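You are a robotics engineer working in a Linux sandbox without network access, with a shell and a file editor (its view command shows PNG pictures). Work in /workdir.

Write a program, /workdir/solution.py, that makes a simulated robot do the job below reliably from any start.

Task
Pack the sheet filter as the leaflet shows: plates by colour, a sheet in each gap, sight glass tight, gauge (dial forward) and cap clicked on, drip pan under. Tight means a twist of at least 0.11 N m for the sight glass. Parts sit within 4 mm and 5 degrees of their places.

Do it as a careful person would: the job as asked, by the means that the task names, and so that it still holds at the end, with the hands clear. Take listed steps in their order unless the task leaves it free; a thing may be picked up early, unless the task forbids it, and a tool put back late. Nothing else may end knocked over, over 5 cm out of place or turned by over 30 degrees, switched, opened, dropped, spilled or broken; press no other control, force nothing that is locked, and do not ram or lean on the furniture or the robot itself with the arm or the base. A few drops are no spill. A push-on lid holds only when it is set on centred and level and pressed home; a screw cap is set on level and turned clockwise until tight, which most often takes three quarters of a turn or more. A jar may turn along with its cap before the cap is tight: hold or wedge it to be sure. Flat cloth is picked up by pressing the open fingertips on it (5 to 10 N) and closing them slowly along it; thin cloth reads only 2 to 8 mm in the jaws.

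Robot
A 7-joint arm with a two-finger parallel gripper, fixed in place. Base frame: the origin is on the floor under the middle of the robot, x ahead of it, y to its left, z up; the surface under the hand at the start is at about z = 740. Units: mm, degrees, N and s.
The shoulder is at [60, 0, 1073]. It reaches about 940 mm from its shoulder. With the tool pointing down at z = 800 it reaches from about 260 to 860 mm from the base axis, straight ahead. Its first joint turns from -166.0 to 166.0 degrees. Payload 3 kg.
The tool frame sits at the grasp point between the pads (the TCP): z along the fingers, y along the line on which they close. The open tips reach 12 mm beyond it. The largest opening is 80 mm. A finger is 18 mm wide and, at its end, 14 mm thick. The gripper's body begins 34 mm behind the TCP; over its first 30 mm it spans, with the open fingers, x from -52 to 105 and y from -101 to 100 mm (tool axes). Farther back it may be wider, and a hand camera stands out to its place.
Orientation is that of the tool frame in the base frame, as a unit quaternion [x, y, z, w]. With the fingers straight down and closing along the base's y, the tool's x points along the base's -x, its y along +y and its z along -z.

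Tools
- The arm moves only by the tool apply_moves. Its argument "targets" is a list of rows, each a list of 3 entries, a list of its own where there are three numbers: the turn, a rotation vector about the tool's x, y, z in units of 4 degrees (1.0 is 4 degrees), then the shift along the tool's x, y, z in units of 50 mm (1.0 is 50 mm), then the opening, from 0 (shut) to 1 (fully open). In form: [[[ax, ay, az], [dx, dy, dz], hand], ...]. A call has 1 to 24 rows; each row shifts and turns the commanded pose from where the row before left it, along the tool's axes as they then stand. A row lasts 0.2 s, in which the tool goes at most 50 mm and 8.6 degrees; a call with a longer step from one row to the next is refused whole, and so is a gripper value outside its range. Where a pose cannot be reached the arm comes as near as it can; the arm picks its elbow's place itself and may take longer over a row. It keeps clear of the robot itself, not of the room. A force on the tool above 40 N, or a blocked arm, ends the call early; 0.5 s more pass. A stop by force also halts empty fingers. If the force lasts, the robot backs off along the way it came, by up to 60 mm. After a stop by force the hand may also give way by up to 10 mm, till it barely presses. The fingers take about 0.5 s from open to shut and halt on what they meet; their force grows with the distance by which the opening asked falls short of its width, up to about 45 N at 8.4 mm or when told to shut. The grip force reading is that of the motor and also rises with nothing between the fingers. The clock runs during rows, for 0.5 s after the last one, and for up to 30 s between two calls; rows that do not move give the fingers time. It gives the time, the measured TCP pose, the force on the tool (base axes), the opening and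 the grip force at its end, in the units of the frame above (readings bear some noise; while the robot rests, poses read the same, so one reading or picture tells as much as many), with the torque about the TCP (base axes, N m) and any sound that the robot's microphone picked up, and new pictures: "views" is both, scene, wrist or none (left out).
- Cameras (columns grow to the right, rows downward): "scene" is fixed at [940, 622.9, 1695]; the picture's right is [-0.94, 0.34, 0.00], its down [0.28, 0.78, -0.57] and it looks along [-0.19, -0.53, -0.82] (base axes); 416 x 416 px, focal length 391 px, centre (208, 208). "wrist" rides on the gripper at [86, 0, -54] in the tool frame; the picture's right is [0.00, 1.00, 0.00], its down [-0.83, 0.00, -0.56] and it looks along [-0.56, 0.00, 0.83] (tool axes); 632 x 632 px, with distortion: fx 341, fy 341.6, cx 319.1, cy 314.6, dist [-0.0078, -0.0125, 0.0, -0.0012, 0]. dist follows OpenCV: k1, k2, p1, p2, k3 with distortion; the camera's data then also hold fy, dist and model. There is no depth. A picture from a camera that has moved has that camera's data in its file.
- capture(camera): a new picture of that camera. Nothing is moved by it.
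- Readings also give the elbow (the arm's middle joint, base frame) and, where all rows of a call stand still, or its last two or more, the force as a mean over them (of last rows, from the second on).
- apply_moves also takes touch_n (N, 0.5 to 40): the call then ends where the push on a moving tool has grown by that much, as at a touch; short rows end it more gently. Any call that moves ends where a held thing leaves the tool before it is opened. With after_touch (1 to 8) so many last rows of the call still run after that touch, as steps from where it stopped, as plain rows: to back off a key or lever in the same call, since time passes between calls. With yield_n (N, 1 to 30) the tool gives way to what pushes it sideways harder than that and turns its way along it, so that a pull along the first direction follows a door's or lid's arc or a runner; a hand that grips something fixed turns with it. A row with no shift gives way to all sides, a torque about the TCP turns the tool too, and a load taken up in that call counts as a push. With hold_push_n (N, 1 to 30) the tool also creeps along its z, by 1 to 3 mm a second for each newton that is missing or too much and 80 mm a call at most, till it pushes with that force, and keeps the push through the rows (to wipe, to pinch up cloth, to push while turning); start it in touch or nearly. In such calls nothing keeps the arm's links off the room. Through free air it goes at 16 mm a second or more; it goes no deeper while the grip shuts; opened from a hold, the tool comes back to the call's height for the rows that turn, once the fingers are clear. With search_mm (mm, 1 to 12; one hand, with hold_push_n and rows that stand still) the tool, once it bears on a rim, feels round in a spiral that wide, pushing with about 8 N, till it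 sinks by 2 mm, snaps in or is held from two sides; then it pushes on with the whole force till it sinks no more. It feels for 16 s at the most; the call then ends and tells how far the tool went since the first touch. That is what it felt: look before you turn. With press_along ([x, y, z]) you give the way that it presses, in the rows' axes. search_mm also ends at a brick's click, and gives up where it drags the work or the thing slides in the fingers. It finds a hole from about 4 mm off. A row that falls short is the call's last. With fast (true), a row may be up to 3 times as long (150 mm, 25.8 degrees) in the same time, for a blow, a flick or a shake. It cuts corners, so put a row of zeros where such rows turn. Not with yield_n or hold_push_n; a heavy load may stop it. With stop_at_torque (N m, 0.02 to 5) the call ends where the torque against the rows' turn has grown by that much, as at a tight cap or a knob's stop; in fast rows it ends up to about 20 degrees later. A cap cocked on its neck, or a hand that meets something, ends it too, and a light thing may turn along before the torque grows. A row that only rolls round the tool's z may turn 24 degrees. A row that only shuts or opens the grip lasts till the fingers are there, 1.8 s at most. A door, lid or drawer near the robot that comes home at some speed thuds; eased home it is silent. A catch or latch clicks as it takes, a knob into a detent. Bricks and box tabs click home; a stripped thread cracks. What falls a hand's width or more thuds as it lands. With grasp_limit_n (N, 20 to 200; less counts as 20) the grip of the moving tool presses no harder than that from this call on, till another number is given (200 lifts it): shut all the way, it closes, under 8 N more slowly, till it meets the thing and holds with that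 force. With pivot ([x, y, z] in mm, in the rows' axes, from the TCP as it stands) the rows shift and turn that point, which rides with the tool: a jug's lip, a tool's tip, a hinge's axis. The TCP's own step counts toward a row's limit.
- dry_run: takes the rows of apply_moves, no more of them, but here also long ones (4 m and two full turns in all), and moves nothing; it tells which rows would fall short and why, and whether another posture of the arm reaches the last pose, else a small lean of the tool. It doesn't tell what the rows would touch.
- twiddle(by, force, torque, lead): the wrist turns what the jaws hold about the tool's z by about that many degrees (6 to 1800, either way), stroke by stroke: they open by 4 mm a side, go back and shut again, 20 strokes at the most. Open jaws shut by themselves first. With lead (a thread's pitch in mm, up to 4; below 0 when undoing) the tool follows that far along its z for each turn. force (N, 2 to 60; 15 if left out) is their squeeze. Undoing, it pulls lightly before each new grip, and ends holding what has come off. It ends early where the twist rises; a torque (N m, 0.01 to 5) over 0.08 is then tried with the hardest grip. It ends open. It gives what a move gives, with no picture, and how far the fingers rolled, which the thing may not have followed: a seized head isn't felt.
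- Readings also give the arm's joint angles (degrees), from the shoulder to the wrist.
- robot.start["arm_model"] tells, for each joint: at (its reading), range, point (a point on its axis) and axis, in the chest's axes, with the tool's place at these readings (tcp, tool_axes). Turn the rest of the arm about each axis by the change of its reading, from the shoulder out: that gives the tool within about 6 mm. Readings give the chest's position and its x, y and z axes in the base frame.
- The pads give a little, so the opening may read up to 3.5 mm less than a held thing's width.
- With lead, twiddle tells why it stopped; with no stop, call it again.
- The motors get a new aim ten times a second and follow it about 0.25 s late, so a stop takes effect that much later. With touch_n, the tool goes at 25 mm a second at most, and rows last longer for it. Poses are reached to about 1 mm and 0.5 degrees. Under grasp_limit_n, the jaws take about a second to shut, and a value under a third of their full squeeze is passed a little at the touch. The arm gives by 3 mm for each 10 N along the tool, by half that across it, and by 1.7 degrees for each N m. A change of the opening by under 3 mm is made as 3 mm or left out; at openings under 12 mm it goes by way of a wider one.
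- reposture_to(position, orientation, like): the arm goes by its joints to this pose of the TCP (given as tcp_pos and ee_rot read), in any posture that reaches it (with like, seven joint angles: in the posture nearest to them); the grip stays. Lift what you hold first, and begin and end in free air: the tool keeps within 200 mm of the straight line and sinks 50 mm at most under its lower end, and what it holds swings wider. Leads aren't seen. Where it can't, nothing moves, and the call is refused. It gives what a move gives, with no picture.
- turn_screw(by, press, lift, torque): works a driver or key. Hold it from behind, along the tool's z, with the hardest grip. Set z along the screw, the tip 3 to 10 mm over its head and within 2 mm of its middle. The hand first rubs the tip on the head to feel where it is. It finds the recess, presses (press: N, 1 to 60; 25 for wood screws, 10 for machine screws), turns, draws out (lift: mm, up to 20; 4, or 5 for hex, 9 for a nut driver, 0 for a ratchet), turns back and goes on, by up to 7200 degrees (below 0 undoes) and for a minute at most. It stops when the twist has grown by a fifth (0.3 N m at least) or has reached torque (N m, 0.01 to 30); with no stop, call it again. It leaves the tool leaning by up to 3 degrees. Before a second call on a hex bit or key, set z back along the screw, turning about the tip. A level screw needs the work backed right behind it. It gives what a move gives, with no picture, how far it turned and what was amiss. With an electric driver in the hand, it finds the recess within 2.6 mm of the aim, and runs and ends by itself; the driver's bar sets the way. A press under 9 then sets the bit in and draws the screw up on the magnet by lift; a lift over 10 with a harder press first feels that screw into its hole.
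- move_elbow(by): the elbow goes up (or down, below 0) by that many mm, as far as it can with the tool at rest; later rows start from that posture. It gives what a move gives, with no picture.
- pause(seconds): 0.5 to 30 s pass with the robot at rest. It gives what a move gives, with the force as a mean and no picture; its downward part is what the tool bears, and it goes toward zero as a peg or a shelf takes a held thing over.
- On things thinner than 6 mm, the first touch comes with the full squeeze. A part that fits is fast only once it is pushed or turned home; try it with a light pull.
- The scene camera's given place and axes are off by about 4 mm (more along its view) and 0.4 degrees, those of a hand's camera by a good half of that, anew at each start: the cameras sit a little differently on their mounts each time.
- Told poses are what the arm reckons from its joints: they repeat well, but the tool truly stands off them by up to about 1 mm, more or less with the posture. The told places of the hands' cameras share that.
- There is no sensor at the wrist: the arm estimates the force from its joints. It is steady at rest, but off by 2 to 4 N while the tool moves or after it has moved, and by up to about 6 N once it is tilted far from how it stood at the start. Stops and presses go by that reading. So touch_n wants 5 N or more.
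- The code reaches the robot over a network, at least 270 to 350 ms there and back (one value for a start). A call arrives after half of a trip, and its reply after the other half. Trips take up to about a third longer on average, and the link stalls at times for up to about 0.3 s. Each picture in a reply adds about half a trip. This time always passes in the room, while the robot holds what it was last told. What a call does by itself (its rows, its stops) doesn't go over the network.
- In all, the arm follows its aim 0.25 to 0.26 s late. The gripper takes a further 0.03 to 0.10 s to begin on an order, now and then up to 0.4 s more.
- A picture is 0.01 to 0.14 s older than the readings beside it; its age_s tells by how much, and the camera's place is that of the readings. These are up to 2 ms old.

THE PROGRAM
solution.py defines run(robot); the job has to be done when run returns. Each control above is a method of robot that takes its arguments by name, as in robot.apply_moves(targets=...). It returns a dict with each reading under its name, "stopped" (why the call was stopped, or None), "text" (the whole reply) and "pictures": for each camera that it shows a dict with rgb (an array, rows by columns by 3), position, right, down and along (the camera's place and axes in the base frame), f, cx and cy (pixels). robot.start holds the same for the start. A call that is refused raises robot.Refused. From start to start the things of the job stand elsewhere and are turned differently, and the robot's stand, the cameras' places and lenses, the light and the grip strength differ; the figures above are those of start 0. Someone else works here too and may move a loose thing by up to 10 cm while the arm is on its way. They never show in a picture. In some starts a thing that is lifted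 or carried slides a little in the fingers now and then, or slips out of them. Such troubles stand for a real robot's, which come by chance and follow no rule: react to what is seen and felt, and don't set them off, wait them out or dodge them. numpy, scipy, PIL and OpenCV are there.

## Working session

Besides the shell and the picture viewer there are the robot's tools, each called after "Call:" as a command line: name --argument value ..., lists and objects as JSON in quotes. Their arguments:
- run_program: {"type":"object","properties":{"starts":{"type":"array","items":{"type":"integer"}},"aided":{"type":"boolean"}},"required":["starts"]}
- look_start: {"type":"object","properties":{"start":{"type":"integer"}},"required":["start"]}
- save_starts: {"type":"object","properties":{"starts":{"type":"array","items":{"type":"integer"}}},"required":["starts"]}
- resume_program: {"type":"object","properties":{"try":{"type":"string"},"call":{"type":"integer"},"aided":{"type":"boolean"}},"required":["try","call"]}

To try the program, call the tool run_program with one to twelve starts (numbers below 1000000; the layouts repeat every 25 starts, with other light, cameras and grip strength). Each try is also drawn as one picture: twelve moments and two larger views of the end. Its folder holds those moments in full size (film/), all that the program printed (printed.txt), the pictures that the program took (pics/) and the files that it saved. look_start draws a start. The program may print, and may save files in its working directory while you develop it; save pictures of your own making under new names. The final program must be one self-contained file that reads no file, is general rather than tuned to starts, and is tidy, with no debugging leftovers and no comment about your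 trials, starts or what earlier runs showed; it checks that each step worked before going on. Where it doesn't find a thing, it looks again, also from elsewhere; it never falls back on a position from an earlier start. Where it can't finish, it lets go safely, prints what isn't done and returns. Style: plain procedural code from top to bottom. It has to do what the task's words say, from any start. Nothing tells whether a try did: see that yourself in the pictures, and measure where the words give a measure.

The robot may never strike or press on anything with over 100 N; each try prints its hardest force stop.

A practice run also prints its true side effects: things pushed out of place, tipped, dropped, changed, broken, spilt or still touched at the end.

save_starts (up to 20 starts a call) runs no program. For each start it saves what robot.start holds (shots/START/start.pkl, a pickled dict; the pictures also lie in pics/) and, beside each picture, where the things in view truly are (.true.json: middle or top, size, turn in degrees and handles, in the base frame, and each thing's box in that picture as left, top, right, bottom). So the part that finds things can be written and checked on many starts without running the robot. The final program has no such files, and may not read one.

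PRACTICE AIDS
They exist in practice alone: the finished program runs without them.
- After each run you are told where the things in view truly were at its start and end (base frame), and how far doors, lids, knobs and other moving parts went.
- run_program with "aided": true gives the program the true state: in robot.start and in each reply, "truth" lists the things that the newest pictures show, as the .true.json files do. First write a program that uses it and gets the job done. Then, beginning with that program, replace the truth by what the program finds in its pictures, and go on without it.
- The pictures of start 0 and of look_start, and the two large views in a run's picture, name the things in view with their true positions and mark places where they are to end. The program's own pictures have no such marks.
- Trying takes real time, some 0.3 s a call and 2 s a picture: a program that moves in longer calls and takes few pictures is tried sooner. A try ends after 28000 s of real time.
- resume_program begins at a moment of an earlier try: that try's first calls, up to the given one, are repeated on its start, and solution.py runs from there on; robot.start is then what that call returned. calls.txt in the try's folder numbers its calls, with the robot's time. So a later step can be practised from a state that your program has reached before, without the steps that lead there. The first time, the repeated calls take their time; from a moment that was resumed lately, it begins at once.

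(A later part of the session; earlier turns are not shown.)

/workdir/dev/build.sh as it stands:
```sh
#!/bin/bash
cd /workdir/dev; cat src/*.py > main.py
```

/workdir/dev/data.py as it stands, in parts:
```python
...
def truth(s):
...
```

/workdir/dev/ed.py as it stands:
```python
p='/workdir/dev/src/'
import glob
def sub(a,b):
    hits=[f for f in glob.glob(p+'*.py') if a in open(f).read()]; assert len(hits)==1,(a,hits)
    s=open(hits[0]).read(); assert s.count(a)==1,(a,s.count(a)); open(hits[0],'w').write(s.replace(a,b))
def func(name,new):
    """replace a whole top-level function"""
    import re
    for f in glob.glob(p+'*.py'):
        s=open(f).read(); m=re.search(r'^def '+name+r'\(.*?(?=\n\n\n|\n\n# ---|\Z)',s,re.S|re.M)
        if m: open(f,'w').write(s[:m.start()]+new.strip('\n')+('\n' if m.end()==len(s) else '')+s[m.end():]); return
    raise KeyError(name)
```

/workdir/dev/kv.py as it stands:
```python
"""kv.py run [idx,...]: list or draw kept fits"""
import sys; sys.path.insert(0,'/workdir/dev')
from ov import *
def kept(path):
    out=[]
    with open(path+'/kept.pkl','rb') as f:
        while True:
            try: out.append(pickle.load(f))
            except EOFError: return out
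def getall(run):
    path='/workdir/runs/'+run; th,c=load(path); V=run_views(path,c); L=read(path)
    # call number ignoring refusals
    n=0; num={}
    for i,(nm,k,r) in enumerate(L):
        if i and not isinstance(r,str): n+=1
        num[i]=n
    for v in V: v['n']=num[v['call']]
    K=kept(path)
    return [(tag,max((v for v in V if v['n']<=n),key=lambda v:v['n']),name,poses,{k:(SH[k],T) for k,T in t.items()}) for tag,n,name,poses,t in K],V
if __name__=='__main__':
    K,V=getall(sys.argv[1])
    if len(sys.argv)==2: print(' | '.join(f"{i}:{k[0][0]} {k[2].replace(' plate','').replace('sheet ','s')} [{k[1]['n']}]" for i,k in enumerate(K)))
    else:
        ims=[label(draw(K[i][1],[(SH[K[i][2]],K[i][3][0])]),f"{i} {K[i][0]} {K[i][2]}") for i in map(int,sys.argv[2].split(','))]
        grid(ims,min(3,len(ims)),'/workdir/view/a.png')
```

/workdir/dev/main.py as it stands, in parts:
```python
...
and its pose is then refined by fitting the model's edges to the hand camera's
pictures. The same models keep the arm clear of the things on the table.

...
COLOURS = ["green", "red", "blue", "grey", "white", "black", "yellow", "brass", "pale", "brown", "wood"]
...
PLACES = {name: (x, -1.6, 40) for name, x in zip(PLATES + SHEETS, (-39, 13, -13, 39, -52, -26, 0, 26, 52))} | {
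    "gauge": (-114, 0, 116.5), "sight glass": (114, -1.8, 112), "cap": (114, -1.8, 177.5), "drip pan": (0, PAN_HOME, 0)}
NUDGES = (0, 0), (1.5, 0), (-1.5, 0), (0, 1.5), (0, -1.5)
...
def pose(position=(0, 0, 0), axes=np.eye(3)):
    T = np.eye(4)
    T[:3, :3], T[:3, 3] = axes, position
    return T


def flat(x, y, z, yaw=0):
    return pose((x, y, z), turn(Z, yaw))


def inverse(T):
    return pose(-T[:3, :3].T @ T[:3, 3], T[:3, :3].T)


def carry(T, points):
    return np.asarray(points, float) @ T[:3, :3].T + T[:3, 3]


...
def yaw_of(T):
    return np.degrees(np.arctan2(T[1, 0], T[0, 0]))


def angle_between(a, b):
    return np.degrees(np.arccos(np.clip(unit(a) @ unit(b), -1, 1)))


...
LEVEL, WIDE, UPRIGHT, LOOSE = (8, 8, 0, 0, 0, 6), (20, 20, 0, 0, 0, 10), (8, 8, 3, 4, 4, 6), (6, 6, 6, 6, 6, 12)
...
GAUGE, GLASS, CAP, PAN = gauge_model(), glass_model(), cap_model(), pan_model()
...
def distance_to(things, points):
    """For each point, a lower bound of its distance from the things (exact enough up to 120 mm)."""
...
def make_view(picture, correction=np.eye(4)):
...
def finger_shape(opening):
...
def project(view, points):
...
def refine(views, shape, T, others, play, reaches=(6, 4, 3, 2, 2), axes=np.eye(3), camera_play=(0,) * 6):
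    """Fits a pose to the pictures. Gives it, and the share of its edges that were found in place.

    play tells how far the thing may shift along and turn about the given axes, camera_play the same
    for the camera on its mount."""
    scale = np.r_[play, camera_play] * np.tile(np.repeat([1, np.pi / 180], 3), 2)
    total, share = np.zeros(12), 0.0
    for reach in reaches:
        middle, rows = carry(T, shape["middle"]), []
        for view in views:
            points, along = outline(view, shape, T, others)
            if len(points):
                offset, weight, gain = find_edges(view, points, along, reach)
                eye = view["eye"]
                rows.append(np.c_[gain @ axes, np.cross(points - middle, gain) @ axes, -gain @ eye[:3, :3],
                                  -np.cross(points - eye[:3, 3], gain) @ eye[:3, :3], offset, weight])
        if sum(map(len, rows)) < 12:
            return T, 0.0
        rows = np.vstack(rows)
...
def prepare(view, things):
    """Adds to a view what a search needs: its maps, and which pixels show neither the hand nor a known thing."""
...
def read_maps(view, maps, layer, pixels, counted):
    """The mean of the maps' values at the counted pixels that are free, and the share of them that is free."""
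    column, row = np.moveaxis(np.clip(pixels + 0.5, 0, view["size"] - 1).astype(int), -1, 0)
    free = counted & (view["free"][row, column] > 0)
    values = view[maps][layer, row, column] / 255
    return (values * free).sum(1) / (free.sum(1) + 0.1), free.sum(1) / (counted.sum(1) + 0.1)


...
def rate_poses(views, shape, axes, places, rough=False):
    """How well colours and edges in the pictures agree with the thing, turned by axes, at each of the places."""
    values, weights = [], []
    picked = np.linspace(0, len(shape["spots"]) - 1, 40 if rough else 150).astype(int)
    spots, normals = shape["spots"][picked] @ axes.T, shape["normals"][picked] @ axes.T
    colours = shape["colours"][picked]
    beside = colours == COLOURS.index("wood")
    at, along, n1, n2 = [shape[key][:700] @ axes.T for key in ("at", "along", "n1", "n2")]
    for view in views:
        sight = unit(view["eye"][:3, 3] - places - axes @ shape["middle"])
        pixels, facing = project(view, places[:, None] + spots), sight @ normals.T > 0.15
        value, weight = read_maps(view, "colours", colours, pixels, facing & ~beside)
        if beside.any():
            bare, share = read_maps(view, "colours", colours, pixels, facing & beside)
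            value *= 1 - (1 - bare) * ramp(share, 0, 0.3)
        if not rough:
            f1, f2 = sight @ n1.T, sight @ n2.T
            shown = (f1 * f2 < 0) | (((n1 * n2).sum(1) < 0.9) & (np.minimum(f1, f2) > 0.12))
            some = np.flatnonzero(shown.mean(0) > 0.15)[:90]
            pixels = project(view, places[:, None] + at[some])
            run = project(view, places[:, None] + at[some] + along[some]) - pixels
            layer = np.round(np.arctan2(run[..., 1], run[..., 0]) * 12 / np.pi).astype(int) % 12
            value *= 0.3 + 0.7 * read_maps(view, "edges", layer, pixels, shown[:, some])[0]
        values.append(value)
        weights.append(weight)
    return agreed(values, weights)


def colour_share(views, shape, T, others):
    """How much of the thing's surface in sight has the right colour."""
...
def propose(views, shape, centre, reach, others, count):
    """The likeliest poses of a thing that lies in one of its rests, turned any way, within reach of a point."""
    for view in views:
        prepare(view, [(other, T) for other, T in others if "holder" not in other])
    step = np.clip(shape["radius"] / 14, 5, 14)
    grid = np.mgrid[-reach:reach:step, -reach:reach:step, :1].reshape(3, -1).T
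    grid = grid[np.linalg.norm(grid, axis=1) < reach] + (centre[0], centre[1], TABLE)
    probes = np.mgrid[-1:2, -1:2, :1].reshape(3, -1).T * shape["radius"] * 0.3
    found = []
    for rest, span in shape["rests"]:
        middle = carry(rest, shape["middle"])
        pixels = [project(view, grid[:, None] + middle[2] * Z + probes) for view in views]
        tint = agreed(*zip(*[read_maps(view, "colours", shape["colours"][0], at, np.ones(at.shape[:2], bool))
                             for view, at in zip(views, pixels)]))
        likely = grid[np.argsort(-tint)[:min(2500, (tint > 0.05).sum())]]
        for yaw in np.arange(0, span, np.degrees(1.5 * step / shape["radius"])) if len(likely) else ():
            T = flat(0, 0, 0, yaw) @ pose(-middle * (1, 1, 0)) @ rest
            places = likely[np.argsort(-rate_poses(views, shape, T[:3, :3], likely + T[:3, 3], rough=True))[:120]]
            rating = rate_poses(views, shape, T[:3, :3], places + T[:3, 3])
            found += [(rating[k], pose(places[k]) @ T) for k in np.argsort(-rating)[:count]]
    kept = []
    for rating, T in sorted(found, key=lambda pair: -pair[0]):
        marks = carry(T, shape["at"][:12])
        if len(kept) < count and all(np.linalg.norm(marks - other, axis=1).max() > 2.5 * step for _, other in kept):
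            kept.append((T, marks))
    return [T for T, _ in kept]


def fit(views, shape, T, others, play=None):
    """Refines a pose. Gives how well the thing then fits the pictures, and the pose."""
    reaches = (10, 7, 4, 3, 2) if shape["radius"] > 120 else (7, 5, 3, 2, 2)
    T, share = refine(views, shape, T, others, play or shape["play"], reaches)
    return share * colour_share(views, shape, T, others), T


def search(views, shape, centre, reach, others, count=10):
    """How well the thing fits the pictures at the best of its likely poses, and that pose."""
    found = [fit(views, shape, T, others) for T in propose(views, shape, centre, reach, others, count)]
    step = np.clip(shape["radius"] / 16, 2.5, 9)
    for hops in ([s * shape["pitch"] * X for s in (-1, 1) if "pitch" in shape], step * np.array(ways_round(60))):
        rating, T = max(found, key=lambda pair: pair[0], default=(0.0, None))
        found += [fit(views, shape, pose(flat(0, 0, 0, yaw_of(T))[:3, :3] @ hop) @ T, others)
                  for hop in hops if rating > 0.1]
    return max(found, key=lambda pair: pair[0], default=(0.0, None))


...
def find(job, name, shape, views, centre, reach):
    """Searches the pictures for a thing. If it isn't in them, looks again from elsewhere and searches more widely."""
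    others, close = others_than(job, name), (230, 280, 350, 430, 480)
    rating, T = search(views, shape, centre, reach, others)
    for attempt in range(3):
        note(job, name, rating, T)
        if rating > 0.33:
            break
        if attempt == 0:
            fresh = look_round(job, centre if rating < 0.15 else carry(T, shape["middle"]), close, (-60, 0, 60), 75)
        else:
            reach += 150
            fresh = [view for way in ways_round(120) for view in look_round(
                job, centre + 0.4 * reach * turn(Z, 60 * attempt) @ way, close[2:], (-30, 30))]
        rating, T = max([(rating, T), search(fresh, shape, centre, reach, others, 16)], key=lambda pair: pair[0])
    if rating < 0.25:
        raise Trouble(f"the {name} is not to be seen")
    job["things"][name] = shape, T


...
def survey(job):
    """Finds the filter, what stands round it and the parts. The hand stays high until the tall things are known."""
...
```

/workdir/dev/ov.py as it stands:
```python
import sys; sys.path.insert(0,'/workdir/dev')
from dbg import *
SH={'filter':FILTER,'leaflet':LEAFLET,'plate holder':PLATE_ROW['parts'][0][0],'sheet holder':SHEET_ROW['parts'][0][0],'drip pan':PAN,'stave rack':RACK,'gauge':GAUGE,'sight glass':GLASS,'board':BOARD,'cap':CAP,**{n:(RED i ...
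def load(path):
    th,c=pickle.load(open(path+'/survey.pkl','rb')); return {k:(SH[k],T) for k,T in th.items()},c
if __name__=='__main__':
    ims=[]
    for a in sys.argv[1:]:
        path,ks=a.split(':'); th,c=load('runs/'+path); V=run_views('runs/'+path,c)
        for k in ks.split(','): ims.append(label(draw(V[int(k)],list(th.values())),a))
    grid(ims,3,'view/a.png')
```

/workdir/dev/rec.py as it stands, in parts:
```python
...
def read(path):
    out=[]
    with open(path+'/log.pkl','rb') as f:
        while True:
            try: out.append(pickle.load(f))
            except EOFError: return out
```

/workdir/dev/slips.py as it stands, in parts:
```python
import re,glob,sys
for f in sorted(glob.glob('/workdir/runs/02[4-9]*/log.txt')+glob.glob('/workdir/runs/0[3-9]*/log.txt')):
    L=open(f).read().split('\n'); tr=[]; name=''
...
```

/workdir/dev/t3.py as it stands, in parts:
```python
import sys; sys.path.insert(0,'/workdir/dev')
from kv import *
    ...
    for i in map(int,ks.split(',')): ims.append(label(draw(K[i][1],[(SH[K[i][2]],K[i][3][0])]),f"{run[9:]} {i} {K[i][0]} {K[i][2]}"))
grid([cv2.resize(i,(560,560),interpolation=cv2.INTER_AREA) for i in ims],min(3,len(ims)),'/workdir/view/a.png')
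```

```bash
cd /workdir; cat dev/t3.py; cat dev/rec.py | head -40; grep -n "capture\|gauge" runs/028_start70/log.txt | head -40 | cut -c1-60 | paste -sd' ' | sed 's/capture wrist//g; s/  */ /g'; cat > dev/shots.py <<'EOF'
"""shots.py run name calls... : crops round a thing's true place from the pictures of some calls"""
import sys,pickle; sys.path.insert(0,'/workdir/dev')
from main import *
from rec import read
run='/workdir/runs/'+sys.argv[1]; P=np.array(eval(sys.argv[2]),float); L=read(run); out=[]
half=float(sys.argv[4]) if len(sys.argv)>4 else 90
for c in eval(sys.argv[3]):
    r=L[c][2]
    if not isinstance(r,dict) or 'wrist' not in r.get('pictures',{}): continue
    p=r['pictures']['wrist']; v=make_view(p); u=project(v,P); d=np.linalg.norm(P-v['eye'][:3,3]); s=341*half/d
    M=np.array([[160/s,0,160-u[0]*160/s],[0,160/s,160-u[1]*160/s]])
    im=cv2.warpAffine(np.ascontiguousarray(p['rgb'][:,:,::-1]),M,(320,320),flags=cv2.INTER_CUBIC); cv2.putText(im,str(c),(3,14),0,0.5,(0,255,255),1); out.append(im)
while len(out)%4: out.append(out[0]*0)
cv2.imwrite('/workdir/view/a.png',np.vstack([np.hstack(out[k:k+4]) for k in range(0,len(out),4)]))
EOF
python3 dev/shots.py 028_start70 "(604,-438,790)" "range(15,40)"
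```

```text
import sys; sys.path.insert(0,'/workdir/dev')
from kv import *
ims=[]
for a in sys.argv[1:]:
    run,ks=a.split(':'); K,V=getall(run)
    for i in map(int,ks.split(',')): ims.append(label(draw(K[i][1],[(SH[K[i][2]],K[i][3][0])]),f"{run[9:]} {i} {K[i][0]} {K[i][2]}"))
grid([cv2.resize(i,(560,560),interpolation=cv2.INTER_AREA) for i in ims],min(3,len(ims)),'/workdir/view/a.png')
import pickle,time
class Rec:
    def __init__(s,robot):
        s.r=robot; s.start=robot.start; s.Refused=robot.Refused; s.n=0; s.f=open('log.pkl','wb'); pickle.dump(('start',{},robot.start),s.f); s.t0=time.time(); s.txt=open('log.txt','w')
    def __getattr__(s,name):
        def call(**kw):
            try: r=getattr(s.r,name)(**kw)
            except s.Refused as e:
                print('   refused',name,e,file=s.txt,flush=True); pickle.dump((name,kw,str(e)),s.f); raise
            s.n+=1; pickle.dump((name,kw,r),s.f); s.f.flush()
            if name!='capture':
                extra=[l for l in r['text'].split('\n') if not l.startswith(('t:','tcp_pos','ee_rot','ft_force','wrist_torque','grip_width','grasp_force','joint a','elbow','chest','joints allow'))]
                print(f"  [{s.n}] {r.get('t')} {name[:5]} n{len(kw.get('targets',[]))}",{k:v for k,v in kw.items() if k not in('targets','position','orientation','like')} or '',r.get('tcp_pos'),'F',r.get('ft_force'),'w',r.get('grip_width'),r.get('grasp_force'),'q',[round(x) for x in r.get('joint angles',[])],*extra,file=s.txt,flush=True)
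            else: print(f"  [{s.n}] capture {kw['camera']}",file=s.txt,flush=True)
            return r
        return call
def read(path):
    out=[]
    with open(path+'/log.pkl','rb') as f:
        while True:
            try: out.append(pickle.load(f))
            except EOFError: return out
2: [2] 4: [4] 6: [6] 8: [8] 10: [10] 12: [12] 16: [14] 18: [16] 20: [18] 22: [20] 29: [22] 31: [24] 33: [26] 36: [28] 38: [30] 40: [32] 41:gauge 0.10 [69.1 -2.6 5.1] yaw -165.8 tilt 68.0 43: [34] 45: [36] 47: [38] 48:gauge 0.24 [471. -55.7 6.9] yaw 12.6 tilt 66.0 50: [40] 52: [42] 54: [44] 56: [46] 58: [48] 60: [50] 61:gauge 0.29 [382.2 386.4 15.1] yaw 64.7 tilt 88.0 63: [52] 65: [54] 67: [56] 69: [58] 71: [60] 73: [62] 80: [65] 88: [71] 97: [78] 103: [81] 112: [88] 121: [95] 
```

View /workdir/view/a.png

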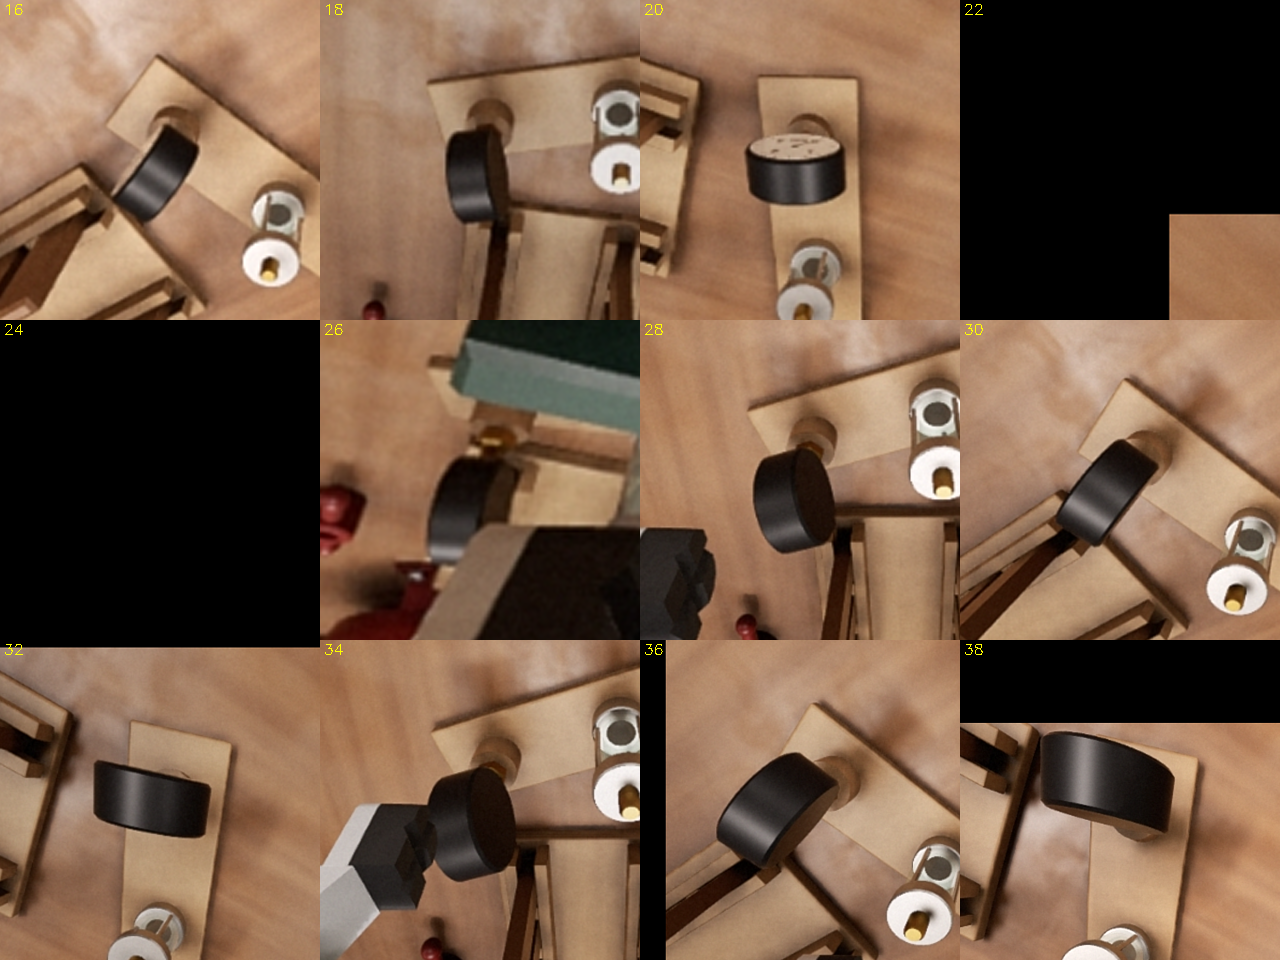

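```bash
cd /workdir/dev; cat > sv.py <<'EOF'
"""helpers: views of a run's calls"""
import sys,pickle; sys.path.insert(0,'/workdir/dev')
from main import *
import main as M
from rec import read
from ov import SH
np.set_printoptions(suppress=True,precision=2,linewidth=200)
def load(run):
    run='/workdir/runs/'+run; L=[x for x in read(run) if not isinstance(x[2],str)]
    th,cor=pickle.load(open(run+'/survey.pkl','rb')); st=L[0][2]
    mount=inverse(pose(st['tcp_pos'],Rotation.from_quat(st['ee_rot']).as_matrix()))@make_view(st['pictures']['wrist'])['told']
    def view(c):
        v=make_view(L[c][2]['pictures']['wrist'],cor); v['tool']=v['told']@inverse(mount)
        w=[x[2]['grip_width'] for x in L[:c] if 'grip_width' in x[2]][-1]; v['blind']=[(finger_shape(w),v['tool'])]; return v
    return {k:(SH[k],T) for k,T in th.items()},view,L
EOF
cat > /tmp/q2.py <<'EOF'
from sv import *
th,view,L=load('028_start70')
V=[view(c) for c in (16,18,20,28,30,32)]
others=[t for n,t in th.items() if n not in('gauge','sight glass','board','cap')]
F=th['filter'][1]; c=(F@flat(320,0,0))[:3,3]
for yaw in (-72,108):
    T=flat(604,-438,752,yaw); r,T2=fit(V,GAUGE,T,others); print(yaw,r,T2[:3,3],refine(V,GAUGE,T2,others,LOOSE,(2,))[1],colour_share(V,GAUGE,T2,others))
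    for v in V: prepare(v,[(o,T_) for o,T_ in others if 'holder' not in o])
    print([ (rate_poses([v,v],GAUGE,T2[:3,:3],T2[None,:3,3],True)[0].round(2),rate_poses([v,v],GAUGE,T2[:3,:3],T2[None,:3,3])[0].round(2)) for v in V], rate_poses(V,GAUGE,T2[:3,:3],T2[None,:3,3]))
for T in propose(V,GAUGE,c,230,others,10): print(T[:3,3],yaw_of(T).round(),angle_between(T[:3,2],Z).round(),rate_poses(V,GAUGE,T[:3,:3],T[None,:3,3]),fit(V,GAUGE,T,others)[0].round(2))
ims=[np.hstack([np.clip(v['image'],0,255).astype(np.uint8)[:,:,::-1]//(2-v['free'][...,None]),np.repeat(v['colours'][COLOURS.index('black')][...,None],3,2)]) for v in V[3:5]]
cv2.imwrite('/workdir/view/a.png',np.vstack(ims))
EOF
PYTHONPATH=. python3 /tmp/q2.py | sed 's/np.float64//g'
```

```text
Traceback (most recent call last):
  File "/tmp/q2.py", line 1, in <module>
    from sv import *
  File "/workdir/dev/sv.py", line 3, in <module>
    from main import *
  File "/workdir/dev/main.py", line 12, in <module>
    import cv2
ModuleNotFoundError: No module named 'cv2'
```

```bash
cd /workdir/dev; PYTHONPATH=.:$PYTHONPATH python3 /tmp/q2.py | sed 's/np.float64//g'
```

```text
-72 0.5774798427520743 [ 605.94 -441.71  752.63] 0.804473424430401 0.7142623166003336
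[((0.31), (0.25)), ((0.55), (0.45)), ((0.53), (0.42)), ((0.64), (0.48)), ((0.12), (0.12)), ((0.66), (0.46))] [0.35]
108 0.32049256175296964 [ 605.87 -441.88  752.66] 0.7753156616015573 0.4132626726357578
[((0.25), (0.14)), ((0.13), (0.1)), ((0.22), (0.17)), ((0.49), (0.27)), ((0.12), (0.07)), ((0.55), (0.33))] [0.17]
[ 607.81 -190.54  745.52] 99.0 68.0 [0.36] 0.08
[678.55 -98.77 745.52] 88.0 68.0 [0.38] 0.08
[ 667.12 -179.36  745.52] 165.0 68.0 [0.36] 0.09
[ 632.31 -184.9   752.  ] -151.0 0.0 [0.34] 0.05
[ 699.67 -185.83  745.52] 154.0 68.0 [0.35] 0.11
[ 617.31 -184.9   752.  ] -151.0 0.0 [0.34] 0.06
[ 617.81 -205.54  745.52] 99.0 68.0 [0.32] 0.04
[ 642.31 -184.9   752.  ] -140.0 0.0 [0.32] 0.05
[ 659.96 -100.91  745.52] 110.0 68.0 [0.35] 0.08
[ 691.34 -191.79  745.52] 132.0 68.0 [0.34] 0.06
```

```bash
cd /workdir/dev; cat > st.py <<'EOF'
"""first searches of the small things, replayed on recorded surveys"""
import glob,re,os,time
os.environ['OMP_NUM_THREADS']='1'
from sv import *
from ov import truth
from multiprocessing import Pool
cv2.setNumThreads(1)
def one(run):
    t0=time.time()
    th,view,L=load(run); caps=[]; a=b=None
    for l in open(f'/workdir/runs/{run}/log.txt'):
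        m=re.match(r'\s+\[(\d+)\] capture',l)
        if m: caps.append(int(m[1]))
        if l.startswith('leaflet') and a is None: a=caps[-3:]
        if l.startswith('gauge') and b is None: b=caps[-3:]; break
    V=[view(c) for c in a+b]; s=int(run.split('start')[1]); tr=truth(s%25)
    known={n:t for n,t in th.items() if n not in('gauge','sight glass','board','cap')}
    c=(th['filter'][1]@flat(320,0,0))[:3,3]; out=f'{s%25:2d} {run[4:]:8s}'
    for n,S,k in (('gauge',GAUGE,'pressure gauge'),('sight glass',GLASS,'sight glass'),('board',BOARD,'fittings board'),('cap',CAP,'vent cap')):
        r,T=search(V,S,c,230,list(known.values()))
        ref=np.array(tr[k][0]['centre']) if k in tr else carry(th[n][1],S['middle']) if n in th else np.zeros(3)
        e=np.linalg.norm((carry(T,S['middle'])-ref)[:2]) if T is not None else 999
        out+=f' {n[-5:]} {r:.2f}'+(f' !{e:.0f}' if e>9 else '')
        if n in th and not (run=='028_start70' and n=='gauge'): known[n]=th[n]
    return out+f' {time.time()-t0:.0f}s'
if __name__=='__main__':
    runs=sorted([os.path.basename(os.path.dirname(f)) for p in sys.argv[1].split(',') for f in glob.glob(f'/workdir/runs/{p}*/survey.pkl')],key=lambda r:int(r.split('start')[1])%25)
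    with Pool(2) as P:
        for l in P.imap(one,runs): print(l,flush=True)
EOF
cat > /tmp/e6.py <<'EOF'
import sys; sys.path.insert(0,'/workdir/dev')
from ed import *
sub('''    kept = []
    for rating, T in sorted(found, key=lambda pair: -pair[0]):
        marks = carry(T, shape["at"][:12])
        if len(kept) < count and all(np.linalg.norm(marks - other, axis=1).max() > 2.5 * step for _, other in kept):
            kept.append((T, marks))
    return [T for T, _ in kept]''','''    kept = []
    for _, T in sorted(found, key=lambda pair: -pair[0]):
        marks = carry(T, shape["at"][:40])
        gaps = [np.linalg.norm(marks - other, axis=1).max() for _, other in kept]
        alike = sum(np.linalg.norm((marks - other).mean(0)) < 0.5 * shape["radius"] for _, other in kept)
        if min(gaps, default=np.inf) > 2.5 * step and alike < count / 2 and distance_to(solid, marks).min() > -step:
            kept.append((T, marks))
        if len(kept) == count:
            break
    return [T for T, _ in kept]''')
sub('''    for view in views:
        prepare(view, [(other, T) for other, T in others if "holder" not in other])''','''    solid = [(other, T) for other, T in others if "holder" not in other]
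    for view in views:
        prepare(view, solid)''')
sub('def search(views, shape, centre, reach, others, count=10):','def search(views, shape, centre, reach, others, count=14):')
sub('search(fresh, shape, centre, reach, others, 16)','search(fresh, shape, centre, reach, others, 20)')
EOF
timeout 570 python3 st.py 026,027,028 > /tmp/st0.txt; python3 /tmp/e6.py; cat /tmp/st0.txt
```

```text
 0 start50  gauge 0.54 glass 0.52 board 0.58 cap 0.44 13s
 1 start51  gauge 0.58 glass 0.57 board 0.63 cap 0.45 14s
 2 start52  gauge 0.26 !122 glass 0.55 board 0.53 cap 0.51 14s
 3 start78  gauge 0.62 glass 0.50 board 0.43 cap 0.50 14s
 7 start57  gauge 0.51 glass 0.42 board 0.37 cap 0.35 13s
 8 start58  gauge 0.54 glass 0.50 board 0.46 cap 0.34 14s
 9 start59  gauge 0.67 glass 0.52 board 0.52 cap 0.07 !11 14s
10 start60  gauge 0.51 glass 0.49 board 0.58 cap 0.45 14s
12 start37  gauge 0.55 glass 0.47 board 0.55 cap 0.47 14s
12 start62  gauge 0.53 glass 0.43 board 0.53 cap 0.37 13s
13 start38  gauge 0.59 glass 0.57 board 0.42 cap 0.35 13s
14 start39  gauge 0.33 glass 0.34 !31 board 0.53 cap 0.42 13s
15 start40  gauge 0.62 glass 0.58 board 0.50 cap 0.53 14s
16 start41  gauge 0.53 glass 0.51 board 0.49 cap 0.48 14s
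17 start42  gauge 0.61 glass 0.57 board 0.51 cap 0.56 14s
18 start43  gauge 0.33 glass 0.50 board 0.49 cap 0.46 13s
19 start44  gauge 0.70 glass 0.54 board 0.58 cap 0.44 13s
20 start45  gauge 0.16 !274 glass 0.49 board 0.57 cap 0.53 14s
20 start70  gauge 0.14 !274 glass 0.48 board 0.39 cap 0.53 13s
21 start46  gauge 0.56 glass 0.52 board 0.40 cap 0.34 13s
22 start47  gauge 0.61 glass 0.53 board 0.38 cap 0.30 14s
23 start48  gauge 0.66 glass 0.50 board 0.53 cap 0.55 14s
24 start49  gauge 0.54 glass 0.56 board 0.44 cap 0.40 14s
```

```bash
cd /workdir/dev; ./build.sh; timeout 570 python3 st.py 026,027,028 > /tmp/st1.txt; diff /tmp/st0.txt /tmp/st1.txt >/dev/null; paste <(sed -E 's/ (gauge|glass|board|cap)//g' /tmp/st0.txt) <(sed -E 's/ (gauge|glass|board|cap)//g' /tmp/st1.txt | cut -c12-)
```

```text
 0 start50  0.54 0.52 0.58 0.44 13s	 0.53 0.52 0.58 0.44 15s
 1 start51  0.58 0.57 0.63 0.45 14s	 0.58 0.57 0.63 0.45 15s
 2 start52  0.26 !122 0.55 0.53 0.51 14s	 0.26 !122 0.55 0.53 0.51 15s
 3 start78  0.62 0.50 0.43 0.50 14s	 0.62 0.50 0.43 0.50 15s
 7 start57  0.51 0.42 0.37 0.35 13s	 0.51 0.42 0.37 0.35 14s
 8 start58  0.54 0.50 0.46 0.34 14s	 0.54 0.50 0.46 0.34 14s
 9 start59  0.67 0.52 0.52 0.07 !11 14s	 0.67 0.52 0.52 0.07 !11 15s
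10 start60  0.51 0.49 0.58 0.45 14s	 0.51 0.49 0.58 0.45 14s
12 start37  0.55 0.47 0.55 0.47 14s	 0.55 0.47 0.48 0.47 14s
12 start62  0.53 0.43 0.53 0.37 13s	 0.53 0.43 0.53 0.37 13s
13 start38  0.59 0.57 0.42 0.35 13s	 0.59 0.57 0.42 0.35 13s
14 start39  0.33 0.34 !31 0.53 0.42 13s	 0.33 0.42 0.53 0.42 13s
15 start40  0.62 0.58 0.50 0.53 14s	 0.62 0.58 0.50 0.53 15s
16 start41  0.53 0.51 0.49 0.48 14s	 0.53 0.51 0.49 0.48 14s
17 start42  0.61 0.57 0.51 0.56 14s	 0.61 0.57 0.51 0.56 15s
18 start43  0.33 0.50 0.49 0.46 13s	 0.33 0.50 0.49 0.46 14s
19 start44  0.70 0.54 0.58 0.44 13s	 0.70 0.54 0.58 0.44 14s
20 start45  0.16 !274 0.49 0.57 0.53 14s	 0.17 !299 0.49 0.41 0.53 15s
20 start70  0.14 !274 0.48 0.39 0.53 13s	 0.17 !295 0.48 0.42 !124 0.53 14s
21 start46  0.56 0.52 0.40 0.34 13s	 0.56 0.52 0.40 0.34 14s
22 start47  0.61 0.53 0.38 0.30 14s	 0.61 0.53 0.38 0.30 14s
23 start48  0.66 0.50 0.53 0.55 14s	 0.66 0.50 0.53 0.55 14s
24 start49  0.54 0.56 0.44 0.40 14s	 0.54 0.56 0.44 0.40 14s
```

```bash
cd /workdir/dev; cat > /tmp/q3.py <<'EOF'
import glob,re,os,time
from sv import *
from ov import truth
def setup(run):
    th,view,L=load(run); caps=[]; a=b=None
    for l in open(f'/workdir/runs/{run}/log.txt'):
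        m=re.match(r'\s+\[(\d+)\] capture',l)
        if m: caps.append(int(m[1]))
        if l.startswith('leaflet') and a is None: a=caps[-3:]
        if l.startswith('gauge') and b is None: b=caps[-3:]; break
    V=[view(c) for c in a+b]; s=int(run.split('start')[1]); tr=truth(s%25)
    known=[t for n,t in th.items() if n not in('gauge','sight glass','board','cap')]
    return V,known,(th['filter'][1]@flat(320,0,0))[:3,3],np.array(tr['pressure gauge'][0]['centre'])
for run in ('026_start52','028_start70'):
    V,known,c,ref=setup(run)
    P=propose(V,GAUGE,c,230,known,40)
    for i,T in enumerate(P):
        e=np.linalg.norm((carry(T,GAUGE['middle'])-ref)[:2])
        ws=[]
        for v in V:
            px=project(v,carry(T,GAUGE['spots'])[None]); ws.append(read_maps(v,'colours',GAUGE['colours'],px,np.ones(px.shape[:2],bool))[1][0])
        if i<4 or e<15: print(i,round(e),yaw_of(T).round(),angle_between(T[:3,2],Z).round(),rate_poses(V,GAUGE,T[:3,:3],T[None,:3,3]),round(fit(V,GAUGE,T,known)[0],2),np.array(ws).round(1))
    for v in V: 
        im=np.clip(v['image'],0,255).astype(np.uint8)[:,:,::-1]//(2-v['free'][...,None]); im=np.ascontiguousarray(im)
        for T in P[:6]: cv2.circle(im,tuple(project(v,carry(T,GAUGE['middle'])).astype(int).tolist()),5,(0,255,0),1)
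        v['im']=im
    if run[4:]=='start52': ims=[V[1]['im'],V[4]['im']]
cv2.imwrite('/workdir/view/a.png',np.vstack([np.hstack(ims),np.hstack([V[1]['im'],V[4]['im']])]))
EOF
PYTHONPATH=.:$PYTHONPATH python3 /tmp/q3.py
```

```text
0 123 -41.0 68.0 [0.38] 0.2 [1. 1. 1. 1. 1. 1.]
1 119 44.0 90.0 [0.38] 0.19 [1. 1. 1. 1. 1. 1.]
2 132 -52.0 68.0 [0.39] 0.2 [1. 1. 1. 1. 1. 1.]
3 126 -173.0 68.0 [0.34] 0.21 [1. 1. 1. 1. 1. 1.]
33 5 -118.0 0.0 [0.24] 0.54 [1. 1. 1. 1. 1. 1.]
0 296 121.0 68.0 [0.33] 0.09 [0.4 0.3 0.3 0.  0.3 0.2]
1 60 110.0 68.0 [0.3] 0.11 [0.3 0.2 0.5 0.2 0.2 0.4]
2 304 -52.0 90.0 [0.31] 0.08 [0.3 0.4 0.2 0.  0.2 0.2]
3 294 121.0 68.0 [0.31] 0.12 [0.4 0.5 0.2 0.  0.3 0.2]
24 8 -74.0 0.0 [0.26] 0.58 [0.9 0.8 1.  0.9 0.8 1. ]
38 8 -74.0 0.0 [0.25] 0.18 [1.  0.9 1.  0.9 0.9 1. ]
```

View /workdir/view/a.png

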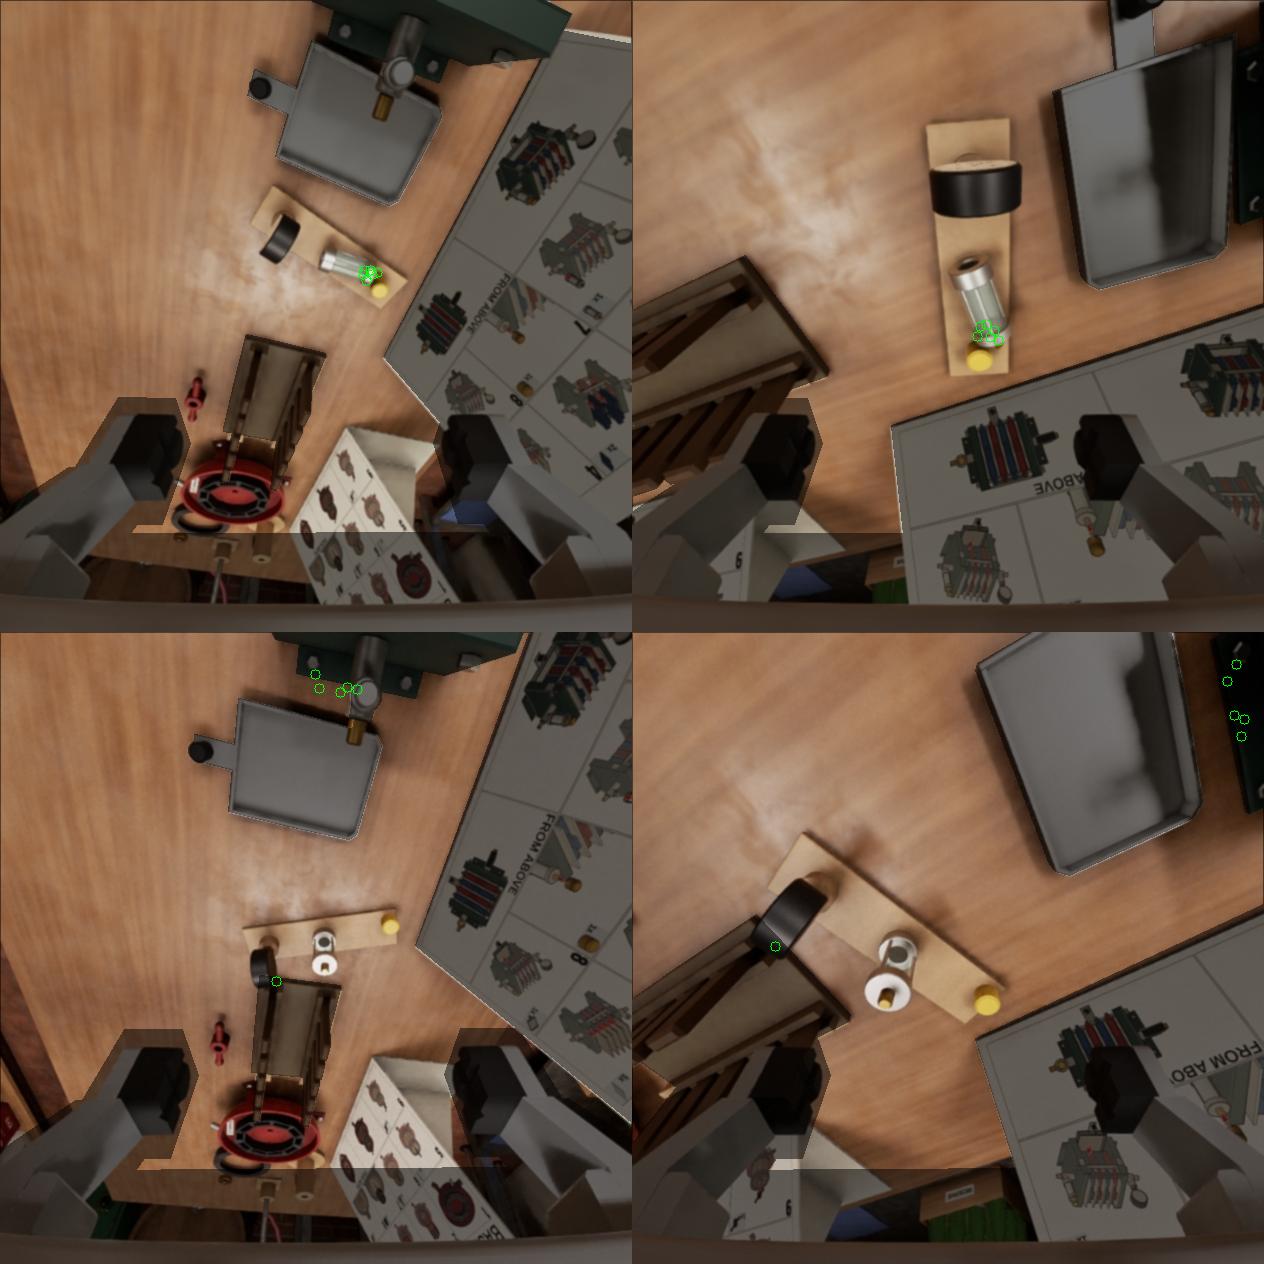

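```bash
cd /workdir/dev; cat > /tmp/e7.py <<'EOF'
import sys; sys.path.insert(0,'/workdir/dev')
from ed import *
sub('''        if beside.any():
            bare''','''        if (colours != colours[0]).any():
            value = np.sqrt(value * read_maps(view, "colours", colours, pixels, facing & (colours == colours[0]))[0])
        if beside.any():
            bare''')
sub('''        values.append(value)
        weights.append(weight)''','''        values.append(value)
        weights.append(weight ** 2)''')
EOF
python3 /tmp/e7.py; ./build.sh; PYTHONPATH=.:$PYTHONPATH python3 /tmp/q3.py;  timeout 500 python3 st.py 026,027,028 > /tmp/st1.txt; paste <(sed -E 's/ (gauge|glass|board|cap)//g' /tmp/st0.txt) <(sed -E 's/ (gauge|glass|board|cap)//g' /tmp/st1.txt | cut -c12-) | sed -E 's/ [0-9]+s//g' | awk '{l=$0; n=split(l,a,"\t"); if (substr(a[1],13)!=substr(a[2],2)) print}'
```

```text
0 5 -118.0 0.0 [0.33] 0.54 [1. 1. 1. 1. 1. 1.]
1 5 -107.0 0.0 [0.3] 0.52 [1.  1.  1.  1.  1.  0.9]
2 7 66.0 0.0 [0.29] 0.47 [1.  1.  1.  1.  1.  0.9]
3 7 -129.0 0.0 [0.28] 0.25 [1.  1.  1.  1.  1.  0.9]
4 5 -151.0 0.0 [0.27] 0.13 [1. 1. 1. 1. 1. 1.]
5 14 -107.0 68.0 [0.26] 0.11 [1. 1. 1. 1. 1. 1.]
7 11 165.0 0.0 [0.25] 0.1 [1. 1. 1. 1. 1. 1.]
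8 10 99.0 0.0 [0.25] 0.2 [1.  1.  1.  1.  1.  0.9]
9 5 55.0 0.0 [0.24] 0.46 [1. 1. 1. 1. 1. 1.]
10 7 -173.0 0.0 [0.24] 0.14 [1. 1. 1. 1. 1. 1.]
11 5 33.0 0.0 [0.24] 0.12 [1.  1.  1.  1.  1.  0.9]
12 7 -118.0 68.0 [0.24] 0.09 [1. 1. 1. 1. 1. 1.]
13 14 -129.0 0.0 [0.24] 0.15 [1. 1. 1. 1. 1. 1.]
14 11 -8.0 0.0 [0.23] 0.13 [1. 1. 1. 1. 1. 1.]
15 7 -140.0 0.0 [0.23] 0.15 [1. 1. 1. 1. 1. 1.]
16 7 -85.0 0.0 [0.24] 0.17 [1.  1.  1.  1.  1.  0.9]
18 7 77.0 0.0 [0.23] 0.5 [1. 1. 1. 1. 1. 1.]
19 5 66.0 68.0 [0.23] 0.08 [1. 1. 1. 1. 1. 1.]
20 7 121.0 0.0 [0.23] 0.13 [1.  1.  1.  1.  1.  0.9]
23 10 33.0 0.0 [0.22] 0.11 [1. 1. 1. 1. 1. 1.]
28 11 -63.0 0.0 [0.21] 0.08 [1.  1.  1.  1.  1.  0.9]
29 7 -63.0 0.0 [0.22] 0.11 [1. 1. 1. 1. 1. 1.]
31 14 -85.0 68.0 [0.21] 0.09 [1. 1. 1. 1. 1. 1.]
32 11 55.0 68.0 [0.22] 0.08 [1. 1. 1. 1. 1. 1.]
34 11 176.0 0.0 [0.21] 0.11 [1. 1. 1. 1. 1. 1.]
35 7 -96.0 68.0 [0.21] 0.08 [1. 1. 1. 1. 1. 1.]
39 10 11.0 0.0 [0.21] 0.11 [1. 1. 1. 1. 1. 1.]
0 8 -74.0 0.0 [0.36] 0.58 [0.9 0.8 1.  0.9 0.8 1. ]
1 8 -74.0 0.0 [0.33] 0.18 [1.  0.9 1.  0.9 0.9 1. ]
2 7 -96.0 0.0 [0.3] 0.42 [0.9 0.9 1.  0.9 0.8 1. ]
3 17 -85.0 0.0 [0.29] 0.2 [0.8 0.8 1.  0.8 0.8 1. ]
5 7 -41.0 0.0 [0.29] 0.15 [1.  0.9 1.  1.  0.9 1. ]
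6 9 121.0 0.0 [0.27] 0.17 [1.  0.9 1.  0.9 1.  1. ]
7 12 77.0 0.0 [0.27] 0.12 [1.  0.9 1.  0.9 1.  1. ]
10 7 -30.0 0.0 [0.26] 0.2 [1.  0.8 1.  0.9 0.9 1. ]
11 11 121.0 0.0 [0.26] 0.19 [0.9 0.7 1.  0.8 0.7 1. ]
12 15 -52.0 0.0 [0.26] 0.2 [1. 1. 1. 1. 1. 1.]
15 4 -107.0 0.0 [0.25] 0.15 [1.  0.9 1.  1.  0.9 1. ]
16 9 -85.0 68.0 [0.26] 0.11 [1. 1. 1. 1. 1. 1.]
22 4 -96.0 68.0 [0.25] 0.08 [1. 1. 1. 1. 1. 1.]
24 12 22.0 0.0 [0.25] 0.12 [1.  0.9 1.  1.  1.  1. ]
26 4 66.0 0.0 [0.25] 0.17 [1.  0.8 1.  0.9 0.8 1. ]
28 8 99.0 0.0 [0.25] 0.12 [1.  0.9 1.  0.9 0.9 1. ]
30 13 -96.0 0.0 [0.25] 0.13 [1.  0.9 1.  1.  0.9 1. ]
32 9 -63.0 68.0 [0.25] 0.11 [1. 1. 1. 1. 1. 1.]
37 11 -52.0 0.0 [0.24] 0.24 [0.9 0.8 1.  0.8 0.8 1. ]
 0 start50  0.54 0.52 0.58 0.44	 0.53 0.52 0.58 0.44
 2 start52  0.26 !122 0.55 0.53 0.51	 0.54 0.55 0.53 0.51
 8 start58  0.54 0.50 0.46 0.34	 0.53 0.50 0.46 0.34
 9 start59  0.67 0.52 0.52 0.07 !11	 0.60 0.52 0.52 0.07 !11
12 start37  0.55 0.47 0.55 0.47	 0.55 0.47 0.48 0.47
14 start39  0.33 0.34 !31 0.53 0.42	 0.33 0.42 0.53 0.42
20 start45  0.16 !274 0.49 0.57 0.53	 0.58 0.49 0.41 0.53
20 start70  0.14 !274 0.48 0.39 0.53	 0.58 0.48 0.39 0.53
21 start46  0.56 0.52 0.40 0.34	 0.56 0.52 0.50 !18 0.34
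23 start48  0.66 0.50 0.53 0.55	 0.67 0.50 0.53 0.55
```

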